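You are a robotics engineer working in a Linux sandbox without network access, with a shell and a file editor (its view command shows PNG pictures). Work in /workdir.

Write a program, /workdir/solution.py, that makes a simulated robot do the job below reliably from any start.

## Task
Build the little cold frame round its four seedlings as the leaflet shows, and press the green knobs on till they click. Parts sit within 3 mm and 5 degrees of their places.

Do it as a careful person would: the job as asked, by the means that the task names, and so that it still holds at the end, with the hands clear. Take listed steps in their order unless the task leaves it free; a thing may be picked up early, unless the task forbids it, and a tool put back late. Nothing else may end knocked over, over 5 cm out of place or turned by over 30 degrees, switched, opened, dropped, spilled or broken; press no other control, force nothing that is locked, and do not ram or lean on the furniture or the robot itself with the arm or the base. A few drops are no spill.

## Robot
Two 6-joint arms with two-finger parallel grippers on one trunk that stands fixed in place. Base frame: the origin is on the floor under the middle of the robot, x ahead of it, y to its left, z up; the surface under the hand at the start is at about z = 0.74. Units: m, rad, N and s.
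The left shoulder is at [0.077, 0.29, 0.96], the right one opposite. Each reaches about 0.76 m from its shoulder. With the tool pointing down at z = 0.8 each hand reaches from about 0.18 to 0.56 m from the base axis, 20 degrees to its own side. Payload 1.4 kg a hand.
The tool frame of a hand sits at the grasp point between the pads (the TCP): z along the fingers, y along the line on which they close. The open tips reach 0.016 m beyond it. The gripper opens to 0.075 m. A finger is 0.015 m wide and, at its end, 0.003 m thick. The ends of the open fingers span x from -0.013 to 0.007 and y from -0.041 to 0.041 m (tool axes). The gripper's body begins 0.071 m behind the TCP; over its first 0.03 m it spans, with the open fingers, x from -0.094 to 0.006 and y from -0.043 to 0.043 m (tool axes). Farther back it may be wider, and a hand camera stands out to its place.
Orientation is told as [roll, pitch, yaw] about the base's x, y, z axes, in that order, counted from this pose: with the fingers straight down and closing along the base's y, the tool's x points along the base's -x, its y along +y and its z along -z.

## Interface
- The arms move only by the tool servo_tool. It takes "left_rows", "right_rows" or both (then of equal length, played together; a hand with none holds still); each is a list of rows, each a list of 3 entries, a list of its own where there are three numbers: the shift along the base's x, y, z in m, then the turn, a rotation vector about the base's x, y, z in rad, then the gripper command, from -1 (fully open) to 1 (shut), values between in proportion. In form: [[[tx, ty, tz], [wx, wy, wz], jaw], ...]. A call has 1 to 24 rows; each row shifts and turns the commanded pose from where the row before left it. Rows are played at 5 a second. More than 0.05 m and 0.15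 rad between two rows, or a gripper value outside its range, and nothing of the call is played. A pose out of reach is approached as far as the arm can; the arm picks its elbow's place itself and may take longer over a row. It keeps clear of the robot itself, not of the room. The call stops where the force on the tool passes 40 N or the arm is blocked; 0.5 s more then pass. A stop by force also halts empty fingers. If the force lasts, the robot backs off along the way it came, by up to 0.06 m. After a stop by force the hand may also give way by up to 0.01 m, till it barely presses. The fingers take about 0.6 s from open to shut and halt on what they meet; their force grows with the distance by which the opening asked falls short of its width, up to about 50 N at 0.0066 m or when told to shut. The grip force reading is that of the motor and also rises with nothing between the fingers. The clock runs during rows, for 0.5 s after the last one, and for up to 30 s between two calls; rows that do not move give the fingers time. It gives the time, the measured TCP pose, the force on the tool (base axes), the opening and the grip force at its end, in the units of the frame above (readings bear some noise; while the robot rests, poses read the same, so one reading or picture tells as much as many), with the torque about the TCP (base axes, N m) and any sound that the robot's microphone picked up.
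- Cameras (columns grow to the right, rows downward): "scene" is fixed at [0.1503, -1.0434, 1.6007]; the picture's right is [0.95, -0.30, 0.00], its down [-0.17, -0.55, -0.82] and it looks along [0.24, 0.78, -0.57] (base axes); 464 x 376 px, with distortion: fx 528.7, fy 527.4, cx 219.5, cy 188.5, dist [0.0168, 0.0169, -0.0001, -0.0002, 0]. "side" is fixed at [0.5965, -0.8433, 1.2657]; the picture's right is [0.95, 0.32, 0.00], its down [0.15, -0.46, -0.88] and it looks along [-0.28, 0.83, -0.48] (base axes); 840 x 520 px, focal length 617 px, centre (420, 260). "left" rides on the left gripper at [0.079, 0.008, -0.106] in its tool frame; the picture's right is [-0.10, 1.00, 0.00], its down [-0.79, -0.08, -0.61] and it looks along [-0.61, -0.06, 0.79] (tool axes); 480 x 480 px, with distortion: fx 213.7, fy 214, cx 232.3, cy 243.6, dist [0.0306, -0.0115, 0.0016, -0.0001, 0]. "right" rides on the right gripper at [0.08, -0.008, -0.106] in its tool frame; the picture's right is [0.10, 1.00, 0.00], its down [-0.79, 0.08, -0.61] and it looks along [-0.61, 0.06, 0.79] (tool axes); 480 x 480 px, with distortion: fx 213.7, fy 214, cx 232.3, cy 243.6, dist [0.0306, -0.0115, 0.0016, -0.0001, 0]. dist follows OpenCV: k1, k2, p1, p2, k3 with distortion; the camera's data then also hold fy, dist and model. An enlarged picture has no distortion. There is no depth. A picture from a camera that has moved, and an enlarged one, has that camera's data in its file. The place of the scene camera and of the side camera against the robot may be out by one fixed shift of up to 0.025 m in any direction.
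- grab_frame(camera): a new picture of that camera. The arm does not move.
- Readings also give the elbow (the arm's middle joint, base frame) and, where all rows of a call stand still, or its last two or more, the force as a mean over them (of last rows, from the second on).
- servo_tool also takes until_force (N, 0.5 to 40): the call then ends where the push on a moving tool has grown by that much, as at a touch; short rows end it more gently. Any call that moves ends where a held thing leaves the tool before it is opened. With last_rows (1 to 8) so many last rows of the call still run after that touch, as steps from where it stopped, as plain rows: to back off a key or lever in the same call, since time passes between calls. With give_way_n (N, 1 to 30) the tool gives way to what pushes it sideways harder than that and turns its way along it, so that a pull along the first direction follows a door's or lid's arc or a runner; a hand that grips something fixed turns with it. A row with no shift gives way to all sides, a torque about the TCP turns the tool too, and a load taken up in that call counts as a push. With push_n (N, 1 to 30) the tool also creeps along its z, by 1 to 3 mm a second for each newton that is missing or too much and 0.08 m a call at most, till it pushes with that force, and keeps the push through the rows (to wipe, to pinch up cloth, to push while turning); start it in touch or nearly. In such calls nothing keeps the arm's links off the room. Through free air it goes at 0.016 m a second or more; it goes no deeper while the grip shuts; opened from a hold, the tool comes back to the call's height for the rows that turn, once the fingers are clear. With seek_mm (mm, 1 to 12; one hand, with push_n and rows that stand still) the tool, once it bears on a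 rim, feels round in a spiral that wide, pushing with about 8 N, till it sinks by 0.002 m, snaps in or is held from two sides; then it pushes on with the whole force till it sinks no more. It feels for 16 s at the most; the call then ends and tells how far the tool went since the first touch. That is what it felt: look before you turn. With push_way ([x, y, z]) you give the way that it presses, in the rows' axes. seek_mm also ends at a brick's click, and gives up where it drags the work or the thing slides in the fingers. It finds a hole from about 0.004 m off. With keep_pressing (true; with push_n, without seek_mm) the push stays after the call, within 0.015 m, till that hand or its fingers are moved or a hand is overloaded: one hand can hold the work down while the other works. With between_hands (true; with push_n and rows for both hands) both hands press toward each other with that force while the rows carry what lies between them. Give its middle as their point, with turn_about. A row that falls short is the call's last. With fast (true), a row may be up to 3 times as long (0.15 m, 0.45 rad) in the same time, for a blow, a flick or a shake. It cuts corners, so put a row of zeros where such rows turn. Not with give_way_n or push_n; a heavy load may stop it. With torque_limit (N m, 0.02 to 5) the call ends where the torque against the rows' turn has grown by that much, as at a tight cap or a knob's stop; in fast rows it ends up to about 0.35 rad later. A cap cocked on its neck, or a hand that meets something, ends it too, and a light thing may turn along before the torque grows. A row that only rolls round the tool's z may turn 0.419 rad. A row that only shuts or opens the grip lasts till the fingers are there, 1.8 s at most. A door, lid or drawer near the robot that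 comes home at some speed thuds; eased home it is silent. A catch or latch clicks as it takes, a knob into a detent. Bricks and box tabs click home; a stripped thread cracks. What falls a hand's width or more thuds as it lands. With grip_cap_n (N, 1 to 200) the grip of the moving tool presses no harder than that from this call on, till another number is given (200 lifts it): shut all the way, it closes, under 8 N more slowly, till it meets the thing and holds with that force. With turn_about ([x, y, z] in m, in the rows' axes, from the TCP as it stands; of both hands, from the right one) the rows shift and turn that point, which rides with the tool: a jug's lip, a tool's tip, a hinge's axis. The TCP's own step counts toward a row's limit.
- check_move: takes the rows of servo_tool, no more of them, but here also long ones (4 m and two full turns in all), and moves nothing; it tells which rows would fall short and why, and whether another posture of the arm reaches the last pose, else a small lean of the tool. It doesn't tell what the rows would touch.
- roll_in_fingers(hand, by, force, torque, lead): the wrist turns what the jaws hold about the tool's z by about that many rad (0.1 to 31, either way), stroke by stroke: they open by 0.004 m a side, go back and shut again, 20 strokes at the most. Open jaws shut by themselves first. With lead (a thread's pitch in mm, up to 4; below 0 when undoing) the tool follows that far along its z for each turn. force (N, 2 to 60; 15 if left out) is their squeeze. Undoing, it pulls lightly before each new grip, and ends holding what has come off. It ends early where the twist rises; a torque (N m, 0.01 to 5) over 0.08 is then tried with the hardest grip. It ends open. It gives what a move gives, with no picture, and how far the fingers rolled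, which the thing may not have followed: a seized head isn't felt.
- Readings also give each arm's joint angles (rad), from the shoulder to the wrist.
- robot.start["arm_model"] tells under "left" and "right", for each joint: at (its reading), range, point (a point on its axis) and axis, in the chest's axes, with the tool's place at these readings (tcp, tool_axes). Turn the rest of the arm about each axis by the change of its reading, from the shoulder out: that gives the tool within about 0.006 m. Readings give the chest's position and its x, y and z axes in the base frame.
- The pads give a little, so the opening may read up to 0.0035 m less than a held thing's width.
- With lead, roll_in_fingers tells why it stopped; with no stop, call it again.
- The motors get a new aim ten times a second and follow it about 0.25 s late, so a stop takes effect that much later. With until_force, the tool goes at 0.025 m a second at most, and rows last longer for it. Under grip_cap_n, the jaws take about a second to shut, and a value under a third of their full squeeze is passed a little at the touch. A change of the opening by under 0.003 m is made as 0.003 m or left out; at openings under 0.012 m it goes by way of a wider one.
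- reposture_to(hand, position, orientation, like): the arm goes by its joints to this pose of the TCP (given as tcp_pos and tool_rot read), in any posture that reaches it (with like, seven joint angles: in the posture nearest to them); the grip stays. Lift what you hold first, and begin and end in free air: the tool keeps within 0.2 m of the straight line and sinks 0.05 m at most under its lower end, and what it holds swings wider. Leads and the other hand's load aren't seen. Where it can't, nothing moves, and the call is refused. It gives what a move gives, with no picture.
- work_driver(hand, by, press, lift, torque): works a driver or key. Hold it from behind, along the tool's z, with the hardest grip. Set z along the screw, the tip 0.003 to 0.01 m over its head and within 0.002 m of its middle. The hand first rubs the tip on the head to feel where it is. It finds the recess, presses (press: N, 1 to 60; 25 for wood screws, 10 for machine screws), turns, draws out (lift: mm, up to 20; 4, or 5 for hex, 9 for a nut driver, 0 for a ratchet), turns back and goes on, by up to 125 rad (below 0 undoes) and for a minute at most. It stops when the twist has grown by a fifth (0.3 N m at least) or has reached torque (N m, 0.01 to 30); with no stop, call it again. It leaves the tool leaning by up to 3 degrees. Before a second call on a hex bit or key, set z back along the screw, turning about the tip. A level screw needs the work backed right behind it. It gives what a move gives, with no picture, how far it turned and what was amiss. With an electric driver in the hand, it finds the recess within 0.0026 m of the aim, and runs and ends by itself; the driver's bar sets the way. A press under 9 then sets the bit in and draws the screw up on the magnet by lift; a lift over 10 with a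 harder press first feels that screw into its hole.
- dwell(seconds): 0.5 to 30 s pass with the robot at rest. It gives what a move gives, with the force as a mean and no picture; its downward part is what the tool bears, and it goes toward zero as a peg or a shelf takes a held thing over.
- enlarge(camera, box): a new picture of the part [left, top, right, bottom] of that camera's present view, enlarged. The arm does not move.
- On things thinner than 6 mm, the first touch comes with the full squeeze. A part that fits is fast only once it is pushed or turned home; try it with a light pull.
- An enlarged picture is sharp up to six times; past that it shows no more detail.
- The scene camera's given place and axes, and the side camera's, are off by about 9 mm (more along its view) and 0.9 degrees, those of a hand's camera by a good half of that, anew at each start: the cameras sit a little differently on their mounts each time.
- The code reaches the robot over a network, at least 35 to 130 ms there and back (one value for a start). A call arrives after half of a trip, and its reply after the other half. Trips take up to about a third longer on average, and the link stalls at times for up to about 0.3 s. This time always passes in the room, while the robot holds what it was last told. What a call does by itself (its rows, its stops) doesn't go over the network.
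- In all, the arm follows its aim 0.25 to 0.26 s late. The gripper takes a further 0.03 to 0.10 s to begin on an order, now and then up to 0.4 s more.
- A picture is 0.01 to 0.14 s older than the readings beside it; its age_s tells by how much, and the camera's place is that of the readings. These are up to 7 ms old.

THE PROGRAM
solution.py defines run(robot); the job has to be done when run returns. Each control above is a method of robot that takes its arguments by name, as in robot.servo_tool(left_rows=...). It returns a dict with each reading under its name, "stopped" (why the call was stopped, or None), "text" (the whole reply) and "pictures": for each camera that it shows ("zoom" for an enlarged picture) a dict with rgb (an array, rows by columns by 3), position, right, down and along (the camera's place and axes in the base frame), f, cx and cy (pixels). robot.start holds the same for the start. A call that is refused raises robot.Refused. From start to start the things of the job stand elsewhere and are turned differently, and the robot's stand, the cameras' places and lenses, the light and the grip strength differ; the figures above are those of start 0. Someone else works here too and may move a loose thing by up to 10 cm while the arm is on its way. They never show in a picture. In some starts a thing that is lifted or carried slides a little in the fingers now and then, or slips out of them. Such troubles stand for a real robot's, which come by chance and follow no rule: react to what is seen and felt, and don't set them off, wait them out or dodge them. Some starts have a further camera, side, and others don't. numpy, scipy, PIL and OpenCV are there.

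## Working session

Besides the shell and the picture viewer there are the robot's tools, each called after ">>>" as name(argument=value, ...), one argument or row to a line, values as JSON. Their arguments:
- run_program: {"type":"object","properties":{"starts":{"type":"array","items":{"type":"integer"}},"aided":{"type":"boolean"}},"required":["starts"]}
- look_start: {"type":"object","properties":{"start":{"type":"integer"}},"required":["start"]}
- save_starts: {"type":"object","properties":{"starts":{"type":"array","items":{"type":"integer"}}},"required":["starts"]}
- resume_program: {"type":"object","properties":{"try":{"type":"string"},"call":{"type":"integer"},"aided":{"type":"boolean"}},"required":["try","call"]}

Start 0 reads:
clock: 0.0
left_tcp_pos: [0.3135, 0.1184, 0.9812]
left_tool_rot: [0.002, -0.006, -0.004]
left_wrist_force: [0.5, 0.7, 0.3]
left_ft_torque: [0.0, 0.02, 0.0]
left_width: 0.0751
left_grasp_force: 0.0
left_joint angles: [0.55, 0.29, 0.0, 1.487, 1.361, 1.576, 0.546]
left_elbow: [0.141, 0.2501, 1.213]
right_tcp_pos: [0.3138, -0.1133, 0.9612]
right_tool_rot: [0.012, -0.001, 0.003]
right_wrist_force: [-0.3, -1.1, 0.4]
right_ft_torque: [-0.01, -0.02, 0.04]
right_width: 0.0751
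right_grasp_force: 0.1
right_joint angles: [0.555, 0.298, 0.0, 1.555, 1.281, 1.562, 0.553]
right_elbow: [0.143, -0.2478, 1.2121]
chest position: [-0.0001, -0.0001, 0.9601]
chest axes: [[1.0, 0.0, 0.0], [0.0, 1.0, 0.0], [0.0, 0.0, 1.0]]
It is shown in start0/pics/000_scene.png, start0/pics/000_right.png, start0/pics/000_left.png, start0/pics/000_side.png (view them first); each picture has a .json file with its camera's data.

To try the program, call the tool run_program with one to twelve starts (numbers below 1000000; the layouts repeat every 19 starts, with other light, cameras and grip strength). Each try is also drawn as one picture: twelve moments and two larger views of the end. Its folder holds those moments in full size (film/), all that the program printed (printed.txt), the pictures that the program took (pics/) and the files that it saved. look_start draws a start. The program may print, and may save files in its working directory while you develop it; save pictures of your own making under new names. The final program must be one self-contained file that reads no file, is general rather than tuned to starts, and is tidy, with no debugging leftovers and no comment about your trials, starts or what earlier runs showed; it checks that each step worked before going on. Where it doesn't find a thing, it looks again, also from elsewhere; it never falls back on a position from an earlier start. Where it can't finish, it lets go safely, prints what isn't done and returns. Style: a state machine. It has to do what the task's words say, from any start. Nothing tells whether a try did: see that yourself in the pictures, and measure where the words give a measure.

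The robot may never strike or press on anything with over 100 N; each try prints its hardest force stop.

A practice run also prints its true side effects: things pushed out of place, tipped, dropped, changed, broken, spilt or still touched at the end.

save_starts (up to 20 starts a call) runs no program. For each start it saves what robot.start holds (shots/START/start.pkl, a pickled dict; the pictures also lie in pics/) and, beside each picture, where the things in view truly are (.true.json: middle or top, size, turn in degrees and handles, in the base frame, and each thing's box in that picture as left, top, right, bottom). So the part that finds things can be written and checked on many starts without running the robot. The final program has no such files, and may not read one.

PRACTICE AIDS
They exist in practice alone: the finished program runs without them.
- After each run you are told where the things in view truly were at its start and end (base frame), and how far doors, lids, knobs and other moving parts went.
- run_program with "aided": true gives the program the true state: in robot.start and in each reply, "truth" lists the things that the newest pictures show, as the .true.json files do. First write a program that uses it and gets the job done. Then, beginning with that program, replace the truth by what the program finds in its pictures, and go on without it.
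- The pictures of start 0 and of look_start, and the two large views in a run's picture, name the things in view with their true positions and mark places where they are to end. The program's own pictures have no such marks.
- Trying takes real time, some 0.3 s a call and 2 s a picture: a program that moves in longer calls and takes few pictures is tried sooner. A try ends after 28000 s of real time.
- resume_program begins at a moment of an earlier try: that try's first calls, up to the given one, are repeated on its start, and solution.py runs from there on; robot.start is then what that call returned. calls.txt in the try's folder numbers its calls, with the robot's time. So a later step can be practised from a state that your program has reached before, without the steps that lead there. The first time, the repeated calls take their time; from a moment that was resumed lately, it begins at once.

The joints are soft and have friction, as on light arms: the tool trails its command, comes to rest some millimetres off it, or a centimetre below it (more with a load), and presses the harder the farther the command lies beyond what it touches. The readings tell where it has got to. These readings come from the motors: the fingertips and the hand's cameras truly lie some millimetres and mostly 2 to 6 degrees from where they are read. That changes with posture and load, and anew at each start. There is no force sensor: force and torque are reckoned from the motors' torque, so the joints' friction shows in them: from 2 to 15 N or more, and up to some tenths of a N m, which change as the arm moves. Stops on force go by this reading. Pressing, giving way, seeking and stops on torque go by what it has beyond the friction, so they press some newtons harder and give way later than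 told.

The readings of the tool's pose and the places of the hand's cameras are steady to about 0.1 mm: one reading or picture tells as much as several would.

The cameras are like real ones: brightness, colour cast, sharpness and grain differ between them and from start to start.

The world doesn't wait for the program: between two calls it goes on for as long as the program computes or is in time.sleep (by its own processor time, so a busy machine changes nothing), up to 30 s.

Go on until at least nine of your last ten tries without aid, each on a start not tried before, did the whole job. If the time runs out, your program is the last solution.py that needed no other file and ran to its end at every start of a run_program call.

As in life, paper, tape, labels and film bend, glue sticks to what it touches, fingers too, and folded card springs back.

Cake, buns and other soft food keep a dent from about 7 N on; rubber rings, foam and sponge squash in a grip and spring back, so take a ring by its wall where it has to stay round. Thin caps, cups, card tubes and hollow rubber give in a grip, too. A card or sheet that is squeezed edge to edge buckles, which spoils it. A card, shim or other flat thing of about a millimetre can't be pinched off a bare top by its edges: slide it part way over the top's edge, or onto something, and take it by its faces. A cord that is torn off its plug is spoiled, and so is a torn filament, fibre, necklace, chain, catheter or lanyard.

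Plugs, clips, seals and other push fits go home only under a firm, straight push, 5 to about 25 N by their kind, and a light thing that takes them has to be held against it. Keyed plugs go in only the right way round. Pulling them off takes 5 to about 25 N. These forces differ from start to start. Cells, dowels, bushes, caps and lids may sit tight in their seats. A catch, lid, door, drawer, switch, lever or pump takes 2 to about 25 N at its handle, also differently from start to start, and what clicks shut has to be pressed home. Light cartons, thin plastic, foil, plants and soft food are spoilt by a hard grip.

```bash
cd /workdir; ls -laR . | head -60; nproc; free -g; python3 -c "import cv2, numpy, scipy; print(cv2.__version__, numpy.__version__, scipy.__version__)"; python3 --version; pip list 2>/dev/null
```

```text
.:
total 16
drwxr-xr-x  4 agent agent 4096 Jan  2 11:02 .
drwxr-xr-x 22 root  root  4096 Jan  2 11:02 ..
drwxr-xr-x  2 agent agent 4096 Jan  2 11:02 pics
drwxr-xr-x  3 agent agent 4096 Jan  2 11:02 start0

./pics:
total 8
drwxr-xr-x 2 agent agent 4096 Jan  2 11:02 .
drwxr-xr-x 4 agent agent 4096 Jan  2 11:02 ..

./start0:
total 12
drwxr-xr-x 3 agent agent 4096 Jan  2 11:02 .
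drwxr-xr-x 4 agent agent 4096 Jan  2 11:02 ..
drwxr-xr-x 2 agent agent 4096 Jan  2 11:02 pics

./start0/pics:
total 1644
drwxr-xr-x 2 agent agent   4096 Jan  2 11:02 .
drwxr-xr-x 3 agent agent   4096 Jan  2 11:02 ..
-rw-r--r-- 1 agent agent    275 Jan  1  1970 000_left.json
-rw-r--r-- 1 agent agent 321071 Jan  1  1970 000_left.png
-rw-r--r-- 1 agent agent    278 Jan  1  1970 000_right.json
-rw-r--r-- 1 agent agent 369342 Jan  1  1970 000_right.png
-rw-r--r-- 1 agent agent    275 Jan  1  1970 000_scene.json
-rw-r--r-- 1 agent agent 299015 Jan  1  1970 000_scene.png
-rw-r--r-- 1 agent agent    198 Jan  1  1970 000_side.json
-rw-r--r-- 1 agent agent 658329 Jan  1  1970 000_side.png
2
               total        used        free      shared  buff/cache   available
Mem:               3           0           3           0           0           3
Swap:              0           0           0
4.12.0 2.3.5 1.16.1
Python 3.13.15
```

View /workdir/start0/pics/000_scene.png

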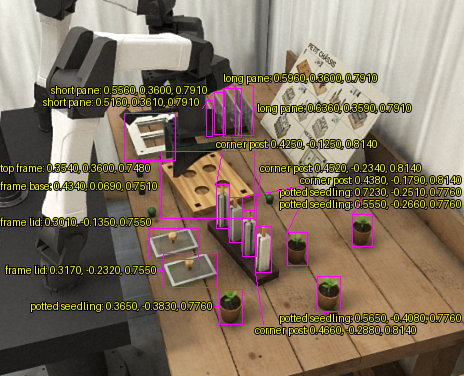

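View /workdir/start0/pics/000_side.png

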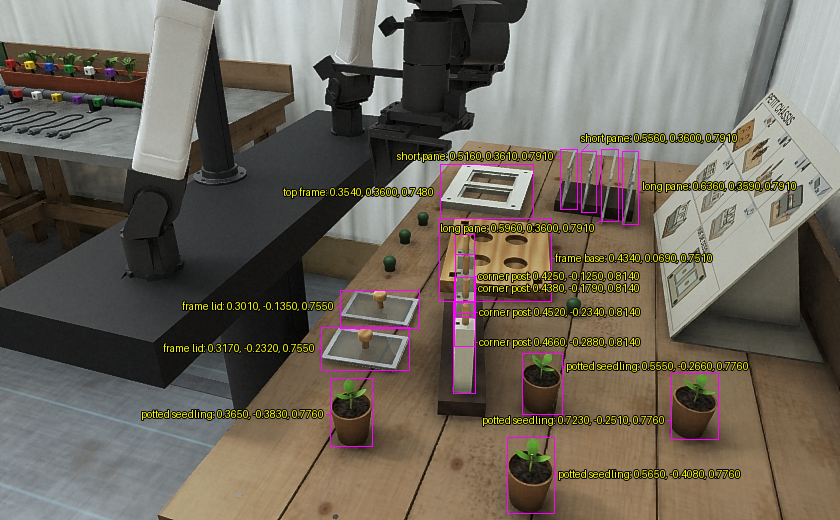

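View /workdir/start0/pics/000_left.png

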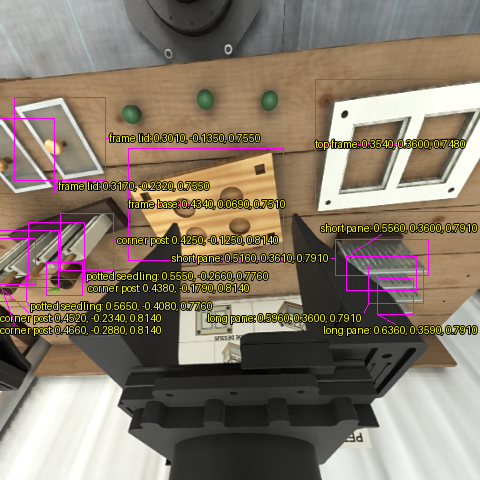

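View /workdir/start0/pics/000_right.png

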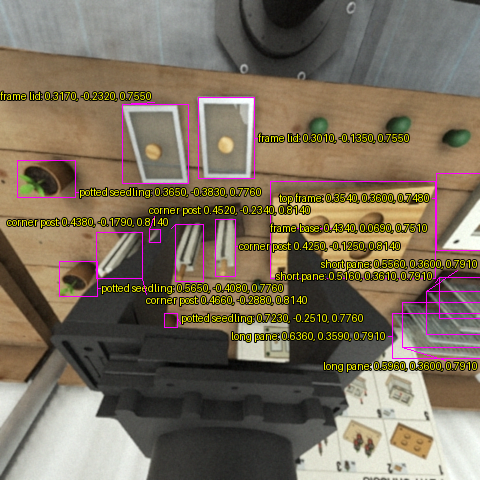

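>>> save_starts(
  starts=[0,1,2,3,4,5,6,7,8,9,10,11,12,13,14,15,16,17,18],
)

```text
shots/0: start.pkl, pics/000_scene.true.json, pics/000_right.true.json, pics/000_left.true.json, pics/000_side.true.json
shots/1: start.pkl, pics/000_scene.true.json, pics/000_right.true.json, pics/000_left.true.json, pics/000_side.true.json
shots/2: start.pkl, pics/000_scene.true.json, pics/000_right.true.json, pics/000_left.true.json, pics/000_side.true.json
shots/3: start.pkl, pics/000_scene.true.json, pics/000_right.true.json, pics/000_left.true.json, pics/000_side.true.json
shots/4: start.pkl, pics/000_scene.true.json, pics/000_right.true.json, pics/000_left.true.json, pics/000_side.true.json
shots/5: start.pkl, pics/000_scene.true.json, pics/000_right.true.json, pics/000_left.true.json, pics/000_side.true.json
shots/6: start.pkl, pics/000_scene.true.json, pics/000_right.true.json, pics/000_left.true.json, pics/000_side.true.json
shots/7: start.pkl, pics/000_scene.true.json, pics/000_right.true.json, pics/000_left.true.json, pics/000_side.true.json
shots/8: start.pkl, pics/000_scene.true.json, pics/000_right.true.json, pics/000_left.true.json, pics/000_side.true.json
shots/9: start.pkl, pics/000_scene.true.json, pics/000_right.true.json, pics/000_left.true.json, pics/000_side.true.json
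shots/10: start.pkl, pics/000_scene.true.json, pics/000_right.true.json, pics/000_left.true.json, pics/000_side.true.json
shots/11: start.pkl, pics/000_scene.true.json, pics/000_right.true.json, pics/000_left.true.json, pics/000_side.true.json
shots/12: start.pkl, pics/000_scene.true.json, pics/000_right.true.json, pics/000_left.true.json, pics/000_side.true.json
shots/13: start.pkl, pics/000_scene.true.json, pics/000_right.true.json, pics/000_left.true.json, pics/000_side.true.json
shots/14: start.pkl, pics/000_scene.true.json, pics/000_right.true.json, pics/000_left.true.json, pics/000_side.true.json
shots/15: start.pkl, pics/000_scene.true.json, pics/000_right.true.json, pics/000_left.true.json, pics/000_side.true.json
shots/16: start.pkl, pics/000_scene.true.json, pics/000_right.true.json, pics/000_left.true.json, pics/000_side.true.json
shots/17: start.pkl, pics/000_scene.true.json, pics/000_right.true.json, pics/000_left.true.json, pics/000_side.true.json
shots/18: start.pkl, pics/000_scene.true.json, pics/000_right.true.json, pics/000_left.true.json, pics/000_side.true.json
```

```bash
cd /workdir; cat start0/pics/*.json; echo; ls -R shots | head -40; python3 -m pip list 2>/dev/null; python3 -c "
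import pkgutil
print([m.name for m in pkgutil.iter_modules() if 'site' in str(m.module_finder) or 'dist' in str(m.module_finder)])"; which gcc g++ cc
```

```text
{"position": [0.2336, 0.1269, 1.0866], "right": [0.103, 0.9946, 0.0029], "down": [0.784, -0.083, 0.6153], "along": [0.6122, -0.0611, -0.7883], "f": 213.7, "cx": 232.3, "cy": 243.6, "fy": 214.0, "dist": [0.0306, -0.0115, 0.0016, -0.0001, 0], "model": "radial", "age_s": 0.026}{"position": [0.2336, -0.1224, 1.0666], "right": [-0.0986, 0.9951, 0.0112], "down": [0.7865, 0.0711, 0.6135], "along": [0.6096, 0.0693, -0.7896], "f": 213.7, "cx": 232.3, "cy": 243.6, "fy": 214.0, "dist": [0.0306, -0.0115, 0.0016, -0.0001, 0], "model": "radial", "age_s": 0.022}{"position": [0.1503, -1.0434, 1.6007], "right": [0.9544, -0.2985, 0.0], "down": [-0.171, -0.5469, -0.8195], "along": [0.2446, 0.7822, -0.573], "f": 528.7, "cx": 219.5, "cy": 188.5, "fy": 527.4, "dist": [0.0168, 0.0169, -0.0001, -0.0002, 0], "model": "radial", "age_s": 0.12}{"position": [0.5965, -0.8433, 1.2657], "right": [0.9489, 0.3155, 0.0], "down": [0.1526, -0.4591, -0.8752], "along": [-0.2761, 0.8305, -0.4838], "f": 617.3, "cx": 420.0, "cy": 260.0, "age_s": 0.089}
shots:
0
1
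10
11
12
13
14
15
16
17
18
2
3
4
5
6
7
8
9

shots/0:
pics
start.pkl

shots/0/pics:
000_left.json
000_left.png
000_left.true.json
000_right.json
000_right.png
000_right.true.json
000_scene.json
000_scene.png
000_scene.true.json
000_side.json
000_side.png
000_side.true.json

shots/1:
['OpenGL', 'PIL', 'absl', 'etils', 'fsspec', 'glfw', 'importlib_resources', 'mujoco', 'numpy', 'scipy', 'typing_extensions', 'zipp']which: no gcc in (/usr/local/sbin:/usr/local/bin:/usr/sbin:/usr/bin:/sbin:/bin)
which: no g++ in (/usr/local/sbin:/usr/local/bin:/usr/sbin:/usr/bin:/sbin:/bin)
which: no cc in (/usr/local/sbin:/usr/local/bin:/usr/sbin:/usr/bin:/sbin:/bin)
```

```bash
cd /workdir; cat shots/0/pics/000_scene.true.json; echo; cat shots/0/pics/000_left.true.json; echo; python3 -c "
import pickle, numpy as np
d=pickle.load(open('shots/0/start.pkl','rb'))
for k,v in d.items():
    if k=='pictures':
        for c,p in v.items(): print(c,{a:(b.shape if a=='rgb' else b) for a,b in p.items()})
    else: print(k,':',v)
"
```

```text
{"time_s": 0.0, "things": [{"name": "frame base", "centre": [0.434, 0.069, 0.751], "size": [0.23, 0.17, 0.022], "yaw": -81.0, "tilt": 0, "foot_top_z": [0.74, 0.762], "box": [161, 151, 254, 218]}, {"name": "potted seedling", "centre": [0.565, -0.408, 0.776], "size": [0.046, 0.046, 0.072], "yaw": 4.0, "tilt": 0, "foot_top_z": [0.74, 0.812], "box": [317, 276, 340, 311]}, {"name": "potted seedling", "centre": [0.555, -0.266, 0.776], "size": [0.046, 0.046, 0.072], "yaw": 143.0, "tilt": 0, "foot_top_z": [0.74, 0.812], "box": [287, 232, 307, 265]}, {"name": "potted seedling", "centre": [0.723, -0.251, 0.776], "size": [0.046, 0.046, 0.072], "yaw": -22.0, "tilt": 0, "foot_top_z": [0.74, 0.812], "box": [352, 214, 372, 246]}, {"name": "potted seedling", "centre": [0.365,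 -0.383, 0.776], "size": [0.046, 0.046, 0.072], "yaw": 34.0, "tilt": 0, "foot_top_z": [0.74, 0.812], "box": [219, 289, 242, 324]}, {"name": "corner post", "centre": [0.425, -0.125, 0.814], "size": [0.022, 0.022, 0.134], "yaw": -166.0, "tilt": 0, "foot_top_z": [0.747, 0.881], "box": [216, 184, 229, 228]}, {"name": "corner post", "centre": [0.438, -0.179, 0.814], "size": [0.022, 0.022, 0.134], "yaw": 104.0, "tilt": 0, "foot_top_z": [0.747, 0.881], "box": [229, 197, 242, 242]}, {"name": "corner post", "centre": [0.452, -0.234, 0.814], "size": [0.022, 0.022, 0.134], "yaw": -166.0, "tilt": 0, "foot_top_z": [0.747, 0.881], "box": [242, 210, 256, 256]}, {"name": "corner post", "centre": [0.466, -0.288, 0.814], "size": [0.022, 0.022, 0.134], "yaw": 104.0, "tilt": 0, "foot_top_z": [0.747, 0.881], "box": [255, 226, 271, 272]}, {"name": "short pane", "centre": [0.516, 0.361, 0.791], "size": [0.117, 0.004, 0.091], "yaw": -91.0, "tilt": 2, "foot_top_z": [0.746, 0.837], "box": [206, 100, 212, 136]}, {"name": "short pane", "centre": [0.556, 0.36, 0.791], "size": [0.117, 0.004, 0.091], "yaw": -91.0, "tilt": 2, "foot_top_z": [0.746, 0.837], "box": [214, 92, 225, 134]}, {"name": "long pane", "centre": [0.596, 0.36, 0.791], "size": [0.177, 0.004, 0.091], "yaw": -91.0, "tilt": 2, "foot_top_z": [0.746, 0.837], "box": [223, 88, 241, 137]}, {"name": "long pane", "centre": [0.636, 0.359, 0.791], "size": [0.177, 0.004, 0.091], "yaw": -91.0, "tilt": 2, "foot_top_z": [0.746, 0.837], "box": [235, 85, 253, 135]}, {"name": "top frame", "centre": [0.354, 0.36, 0.748], "size": [0.22, 0.16, 0.016], "yaw": -88.0, "tilt": 0, "foot_top_z": [0.74, 0.756], "handles": [[0.354, 0.36, 0.748]], "box": [124, 113, 175, 160]}, {"name": "frame lid", "centre": [0.301, -0.135, 0.755], "size": [0.071, 0.102, 0.031], "yaw":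 -85.0, "tilt": 0, "foot_top_z": [0.74, 0.771], "handles": [[0.301, -0.135, 0.766]], "box": [149, 228, 198, 259]}, {"name": "frame lid", "centre": [0.317, -0.232, 0.755], "size": [0.071, 0.102, 0.031], "yaw": -85.0, "tilt": 0, "foot_top_z": [0.74, 0.771], "handles": [[0.317, -0.232, 0.766]], "box": [163, 253, 217, 287]}]}
{"time_s": 0.0, "things": [{"name": "frame base", "centre": [0.434, 0.069, 0.751], "size": [0.23, 0.17, 0.022], "yaw": -81.0, "tilt": 0, "foot_top_z": [0.74, 0.762], "box": [128, 148, 283, 260]}, {"name": "potted seedling", "centre": [0.565, -0.408, 0.776], "size": [0.046, 0.046, 0.072], "yaw": 4.0, "tilt": 0, "foot_top_z": [0.74, 0.812], "box": [-5, 275, 26, 301]}, {"name": "potted seedling", "centre": [0.555, -0.266, 0.776], "size": [0.046, 0.046, 0.072], "yaw": 143.0, "tilt": 0, "foot_top_z": [0.74, 0.812], "box": [46, 262, 82, 295]}, {"name": "potted seedling", "centre": [0.723, -0.251, 0.776], "size": [0.046, 0.046, 0.072], "yaw": -22.0, "tilt": 0, "foot_top_z": [0.74, 0.812]}, {"name": "potted seedling", "centre": [0.365, -0.383, 0.776], "size": [0.046, 0.046, 0.072], "yaw": 34.0, "tilt": 0, "foot_top_z": [0.74, 0.812]}, {"name": "corner post", "centre": [0.425, -0.125, 0.814], "size": [0.022, 0.022, 0.134], "yaw": -166.0, "tilt": 0, "foot_top_z": [0.747, 0.881], "box": [60, 213, 113, 270]}, {"name": "corner post", "centre": [0.438, -0.179, 0.814], "size": [0.022, 0.022, 0.134], "yaw": 104.0, "tilt": 0, "foot_top_z": [0.747, 0.881], "box": [28, 222, 84, 279]}, {"name": "corner post", "centre": [0.452, -0.234, 0.814], "size": [0.022, 0.022, 0.134], "yaw": -166.0, "tilt": 0, "foot_top_z": [0.747, 0.881], "box": [-2, 230, 58, 287]}, {"name": "corner post", "centre": [0.466, -0.288, 0.814], "size": [0.022, 0.022, 0.134], "yaw": 104.0, "tilt": 0, "foot_top_z":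 [0.747, 0.881], "box": [-7, 238, 35, 284]}, {"name": "short pane", "centre": [0.516, 0.361, 0.791], "size": [0.117, 0.004, 0.091], "yaw": -91.0, "tilt": 2, "foot_top_z": [0.746, 0.837], "box": [335, 239, 428, 275]}, {"name": "short pane", "centre": [0.556, 0.36, 0.791], "size": [0.117, 0.004, 0.091], "yaw": -91.0, "tilt": 2, "foot_top_z": [0.746, 0.837], "box": [346, 256, 416, 290]}, {"name": "long pane", "centre": [0.596, 0.36, 0.791], "size": [0.177, 0.004, 0.091], "yaw": -91.0, "tilt": 2, "foot_top_z": [0.746, 0.837], "box": [368, 265, 423, 303]}, {"name": "long pane", "centre": [0.636, 0.359, 0.791], "size": [0.177, 0.004, 0.091], "yaw": -91.0, "tilt": 2, "foot_top_z": [0.746, 0.837], "box": [377, 278, 413, 314]}, {"name": "top frame", "centre": [0.354, 0.36, 0.748], "size": [0.22, 0.16, 0.016], "yaw": -88.0, "tilt": 0, "foot_top_z": [0.74, 0.756], "handles": [[0.354, 0.36, 0.748]], "box": [315, 79, 487, 211]}, {"name": "frame lid", "centre": [0.301, -0.135, 0.755], "size": [0.071, 0.102, 0.031], "yaw": -85.0, "tilt": 0, "foot_top_z": [0.74, 0.771], "handles": [[0.301, -0.135, 0.766]], "box": [14, 97, 105, 180]}, {"name": "frame lid", "centre": [0.317, -0.232, 0.755], "size": [0.071, 0.102, 0.031], "yaw": -85.0, "tilt": 0, "foot_top_z": [0.74, 0.771], "handles": [[0.317, -0.232, 0.766]], "box": [-23, 118, 54, 193]}]}
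stopped : None
text : clock: 0.0
left_tcp_pos: [0.3135, 0.1184, 0.9812]
left_tool_rot: [0.002, -0.006, -0.004]
left_wrist_force: [0.5, 0.7, 0.3]
left_ft_torque: [0.0, 0.02, 0.0]
left_width: 0.0751
left_grasp_force: 0.0
left_joint angles: [0.55, 0.29, 0.0, 1.487, 1.361, 1.576, 0.546]
left_elbow: [0.141, 0.2501, 1.213]
right_tcp_pos: [0.3138, -0.1133, 0.9612]
right_tool_rot: [0.012, -0.001, 0.003]
right_wrist_force: [-0.3, -1.1, 0.4]
right_ft_torque: [-0.01, -0.02, 0.04]
right_width: 0.0751
right_grasp_force: 0.1
right_joint angles: [0.555, 0.298, 0.0, 1.555, 1.281, 1.562, 0.553]
right_elbow: [0.143, -0.2478, 1.2121]
chest position: [-0.0001, -0.0001, 0.9601]
chest axes: [[1.0, 0.0, 0.0], [0.0, 1.0, 0.0], [0.0, 0.0, 1.0]]
clock : 0.0
left_tcp_pos : [0.3135, 0.1184, 0.9812]
left_tool_rot : [0.002, -0.006, -0.004]
left_wrist_force : [0.5, 0.7, 0.3]
left_ft_torque : [0.0, 0.02, 0.0]
left_width : 0.0751
left_grasp_force : 0.0
left_joint angles : [0.55, 0.29, 0.0, 1.487, 1.361, 1.576, 0.546]
left_elbow : [0.141, 0.2501, 1.213]
right_tcp_pos : [0.3138, -0.1133, 0.9612]
right_tool_rot : [0.012, -0.001, 0.003]
right_wrist_force : [-0.3, -1.1, 0.4]
right_ft_torque : [-0.01, -0.02, 0.04]
right_width : 0.0751
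right_grasp_force : 0.1
right_joint angles : [0.555, 0.298, 0.0, 1.555, 1.281, 1.562, 0.553]
right_elbow : [0.143, -0.2478, 1.2121]
chest position : [-0.0001, -0.0001, 0.9601]
chest axes : [[1.0, 0.0, 0.0], [0.0, 1.0, 0.0], [0.0, 0.0, 1.0]]
scene {'position': array([ 0.1503, -1.0434,  1.6007]), 'right': array([ 0.9544, -0.2985,  0.    ]), 'down': array([-0.171 , -0.5469, -0.8195]), 'along': array([ 0.2446,  0.7822, -0.573 ]), 'f': 528.7, 'cx': 219.5, 'cy': 188.5, 'fy': 527.4, 'dist': array([ 0.0168,  0.0169, -0.0001, -0.0002,  0.    ]), 'model': 'radial', 'age_s': 0.12, 'rgb': (376, 464, 3)}
right {'position': array([ 0.2336, -0.1224,  1.0666]), 'right': array([-0.0986,  0.9951,  0.0112]), 'down': array([0.7865, 0.0711, 0.6135]), 'along': array([ 0.6096,  0.0693, -0.7896]), 'f': 213.7, 'cx': 232.3, 'cy': 243.6, 'fy': 214.0, 'dist': array([ 0.0306, -0.0115,  0.0016, -0.0001,  0.    ]), 'model': 'radial', 'age_s': 0.022, 'rgb': (480, 480, 3)}
left {'position': array([0.2336, 0.1269, 1.0866]), 'right': array([0.103 , 0.9946, 0.0029]), 'down': array([ 0.784 , -0.083 ,  0.6153]), 'along': array([ 0.6122, -0.0611, -0.7883]), 'f': 213.7, 'cx': 232.3, 'cy': 243.6, 'fy': 214.0, 'dist': array([ 0.0306, -0.0115,  0.0016, -0.0001,  0.    ]), 'model': 'radial', 'age_s': 0.026, 'rgb': (480, 480, 3)}
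side {'position': array([ 0.5965, -0.8433,  1.2657]), 'right': array([0.9489, 0.3155, 0.    ]), 'down': array([ 0.1526, -0.4591, -0.8752]), 'along': array([-0.2761,  0.8305, -0.4838]), 'f': 617.3, 'cx': 420.0, 'cy': 260.0, 'age_s': 0.089, 'rgb': (520, 840, 3)}
arm_model : {'left': {'at': [0.55048, 0.29007, 0.0, 1.4865, 1.36153, 1.57586, 0.54646], 'range': [[-2.58309, 3.01942], [-1.53589, 2.05949], [0.0, 0.0], [0.03491, 3.05433], [-1.53589, 1.53589], [0.03491, 3.10669], [-2.05949, 2.05949]], 'point': [[0.06, 0.3, -0.0409], [0.077, 0.2895, 0.0], [0.077, 0.2895, 0.0], [0.1414, 0.25, 0.253], [0.3563, 0.1182, 0.2616], [0.3902, 0.0974, 0.1878], [0.3567, 0.1181, 0.1523]], 'axis': [[0.0, 0.0, -1.0], [0.523, 0.8523, 0.0], [0.0, 0.0, 0.0], [0.523, 0.8523, 0.0], [0.523, 0.8523, 0.0], [0.8523, -0.523, 0.0034], [-0.0056, -0.0025, 1.0]], 'slides': [False, False, False, False, False, False, False], 'tcp': [0.3134, 0.1186, 0.0211], 'tool_axes': [[-1.0, 0.004, -0.0055], [0.004, 1.0, 0.0025], [0.0056, 0.0025, -1.0]]}, 'right': {'at': [0.55571, 0.2988, 0.0, 1.55456, 1.28072, 1.56207, 0.55309], 'range': [[-2.58309, 3.01942], [-1.53589, 2.05949], [0.0, 0.0], [0.03491, 3.05433], [-1.53589, 1.53589], [0.03491, 3.10669], [-2.05949, 2.05949]], 'point': [[0.06, -0.3, -0.0409], [0.077, -0.2894, 0.0], [0.077, -0.2894, 0.0], [0.143, -0.2484, 0.2523], [0.3571, -0.1155, 0.2416], [0.3911, -0.0943, 0.1679], [0.3576, -0.1148, 0.1323]], 'axis': [[0.0, 0.0, 1.0], [-0.5276, 0.8495, 0.0], [0.0, 0.0, 0.0], [-0.5276, 0.8495, 0.0], [-0.5276, 0.8495, 0.0], [-0.8495, -0.5276, -0.0075], [0.0018, 0.0114, -0.9999]], 'slides': [False, False, False, False, False, False, False], 'tcp': [0.3139, -0.1134, 0.0012], 'tool_axes': [[-1.0, -0.0027, -0.0018], [-0.0027, 0.9999, 0.0114], [0.0018, 0.0114, -0.9999]]}}
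```

```bash
cd /workdir; mkdir -p view; python3 -c "
import cv2, numpy as np
for cam,sc in (('scene',1),):
    ims=[cv2.imread(f'shots/{i}/pics/000_{cam}.png') for i in range(19)]
    print([i.shape for i in ims])
    ims=[cv2.resize(i,(464,376)) for i in ims]
    for k,i in enumerate(ims): cv2.putText(i,str(k),(5,20),0,0.7,(0,0,255),2)
    ims.append(ims[0]*0)
    cv2.imwrite('view/a.png',np.vstack([np.hstack(ims[r*4:r*4+4]) for r in range(3)]))
    cv2.imwrite('view/b.png',np.vstack([np.hstack(ims[r*4:r*4+4]) for r in range(3,5)]))
im=cv2.imread('shots/0/pics/000_side.png'); cv2.imwrite('view/c.png',cv2.resize(im[80:520,300:840],None,fx=3,fy=3,interpolation=cv2.INTER_CUBIC))
"
```

```text
[(376, 464, 3), (376, 464, 3), (376, 464, 3), (376, 464, 3), (376, 464, 3), (376, 464, 3), (376, 464, 3), (376, 464, 3), (376, 464, 3), (376, 464, 3), (376, 464, 3), (376, 464, 3), (376, 464, 3), (376, 464, 3), (376, 464, 3), (376, 464, 3), (376, 464, 3), (376, 464, 3), (376, 464, 3)]
```

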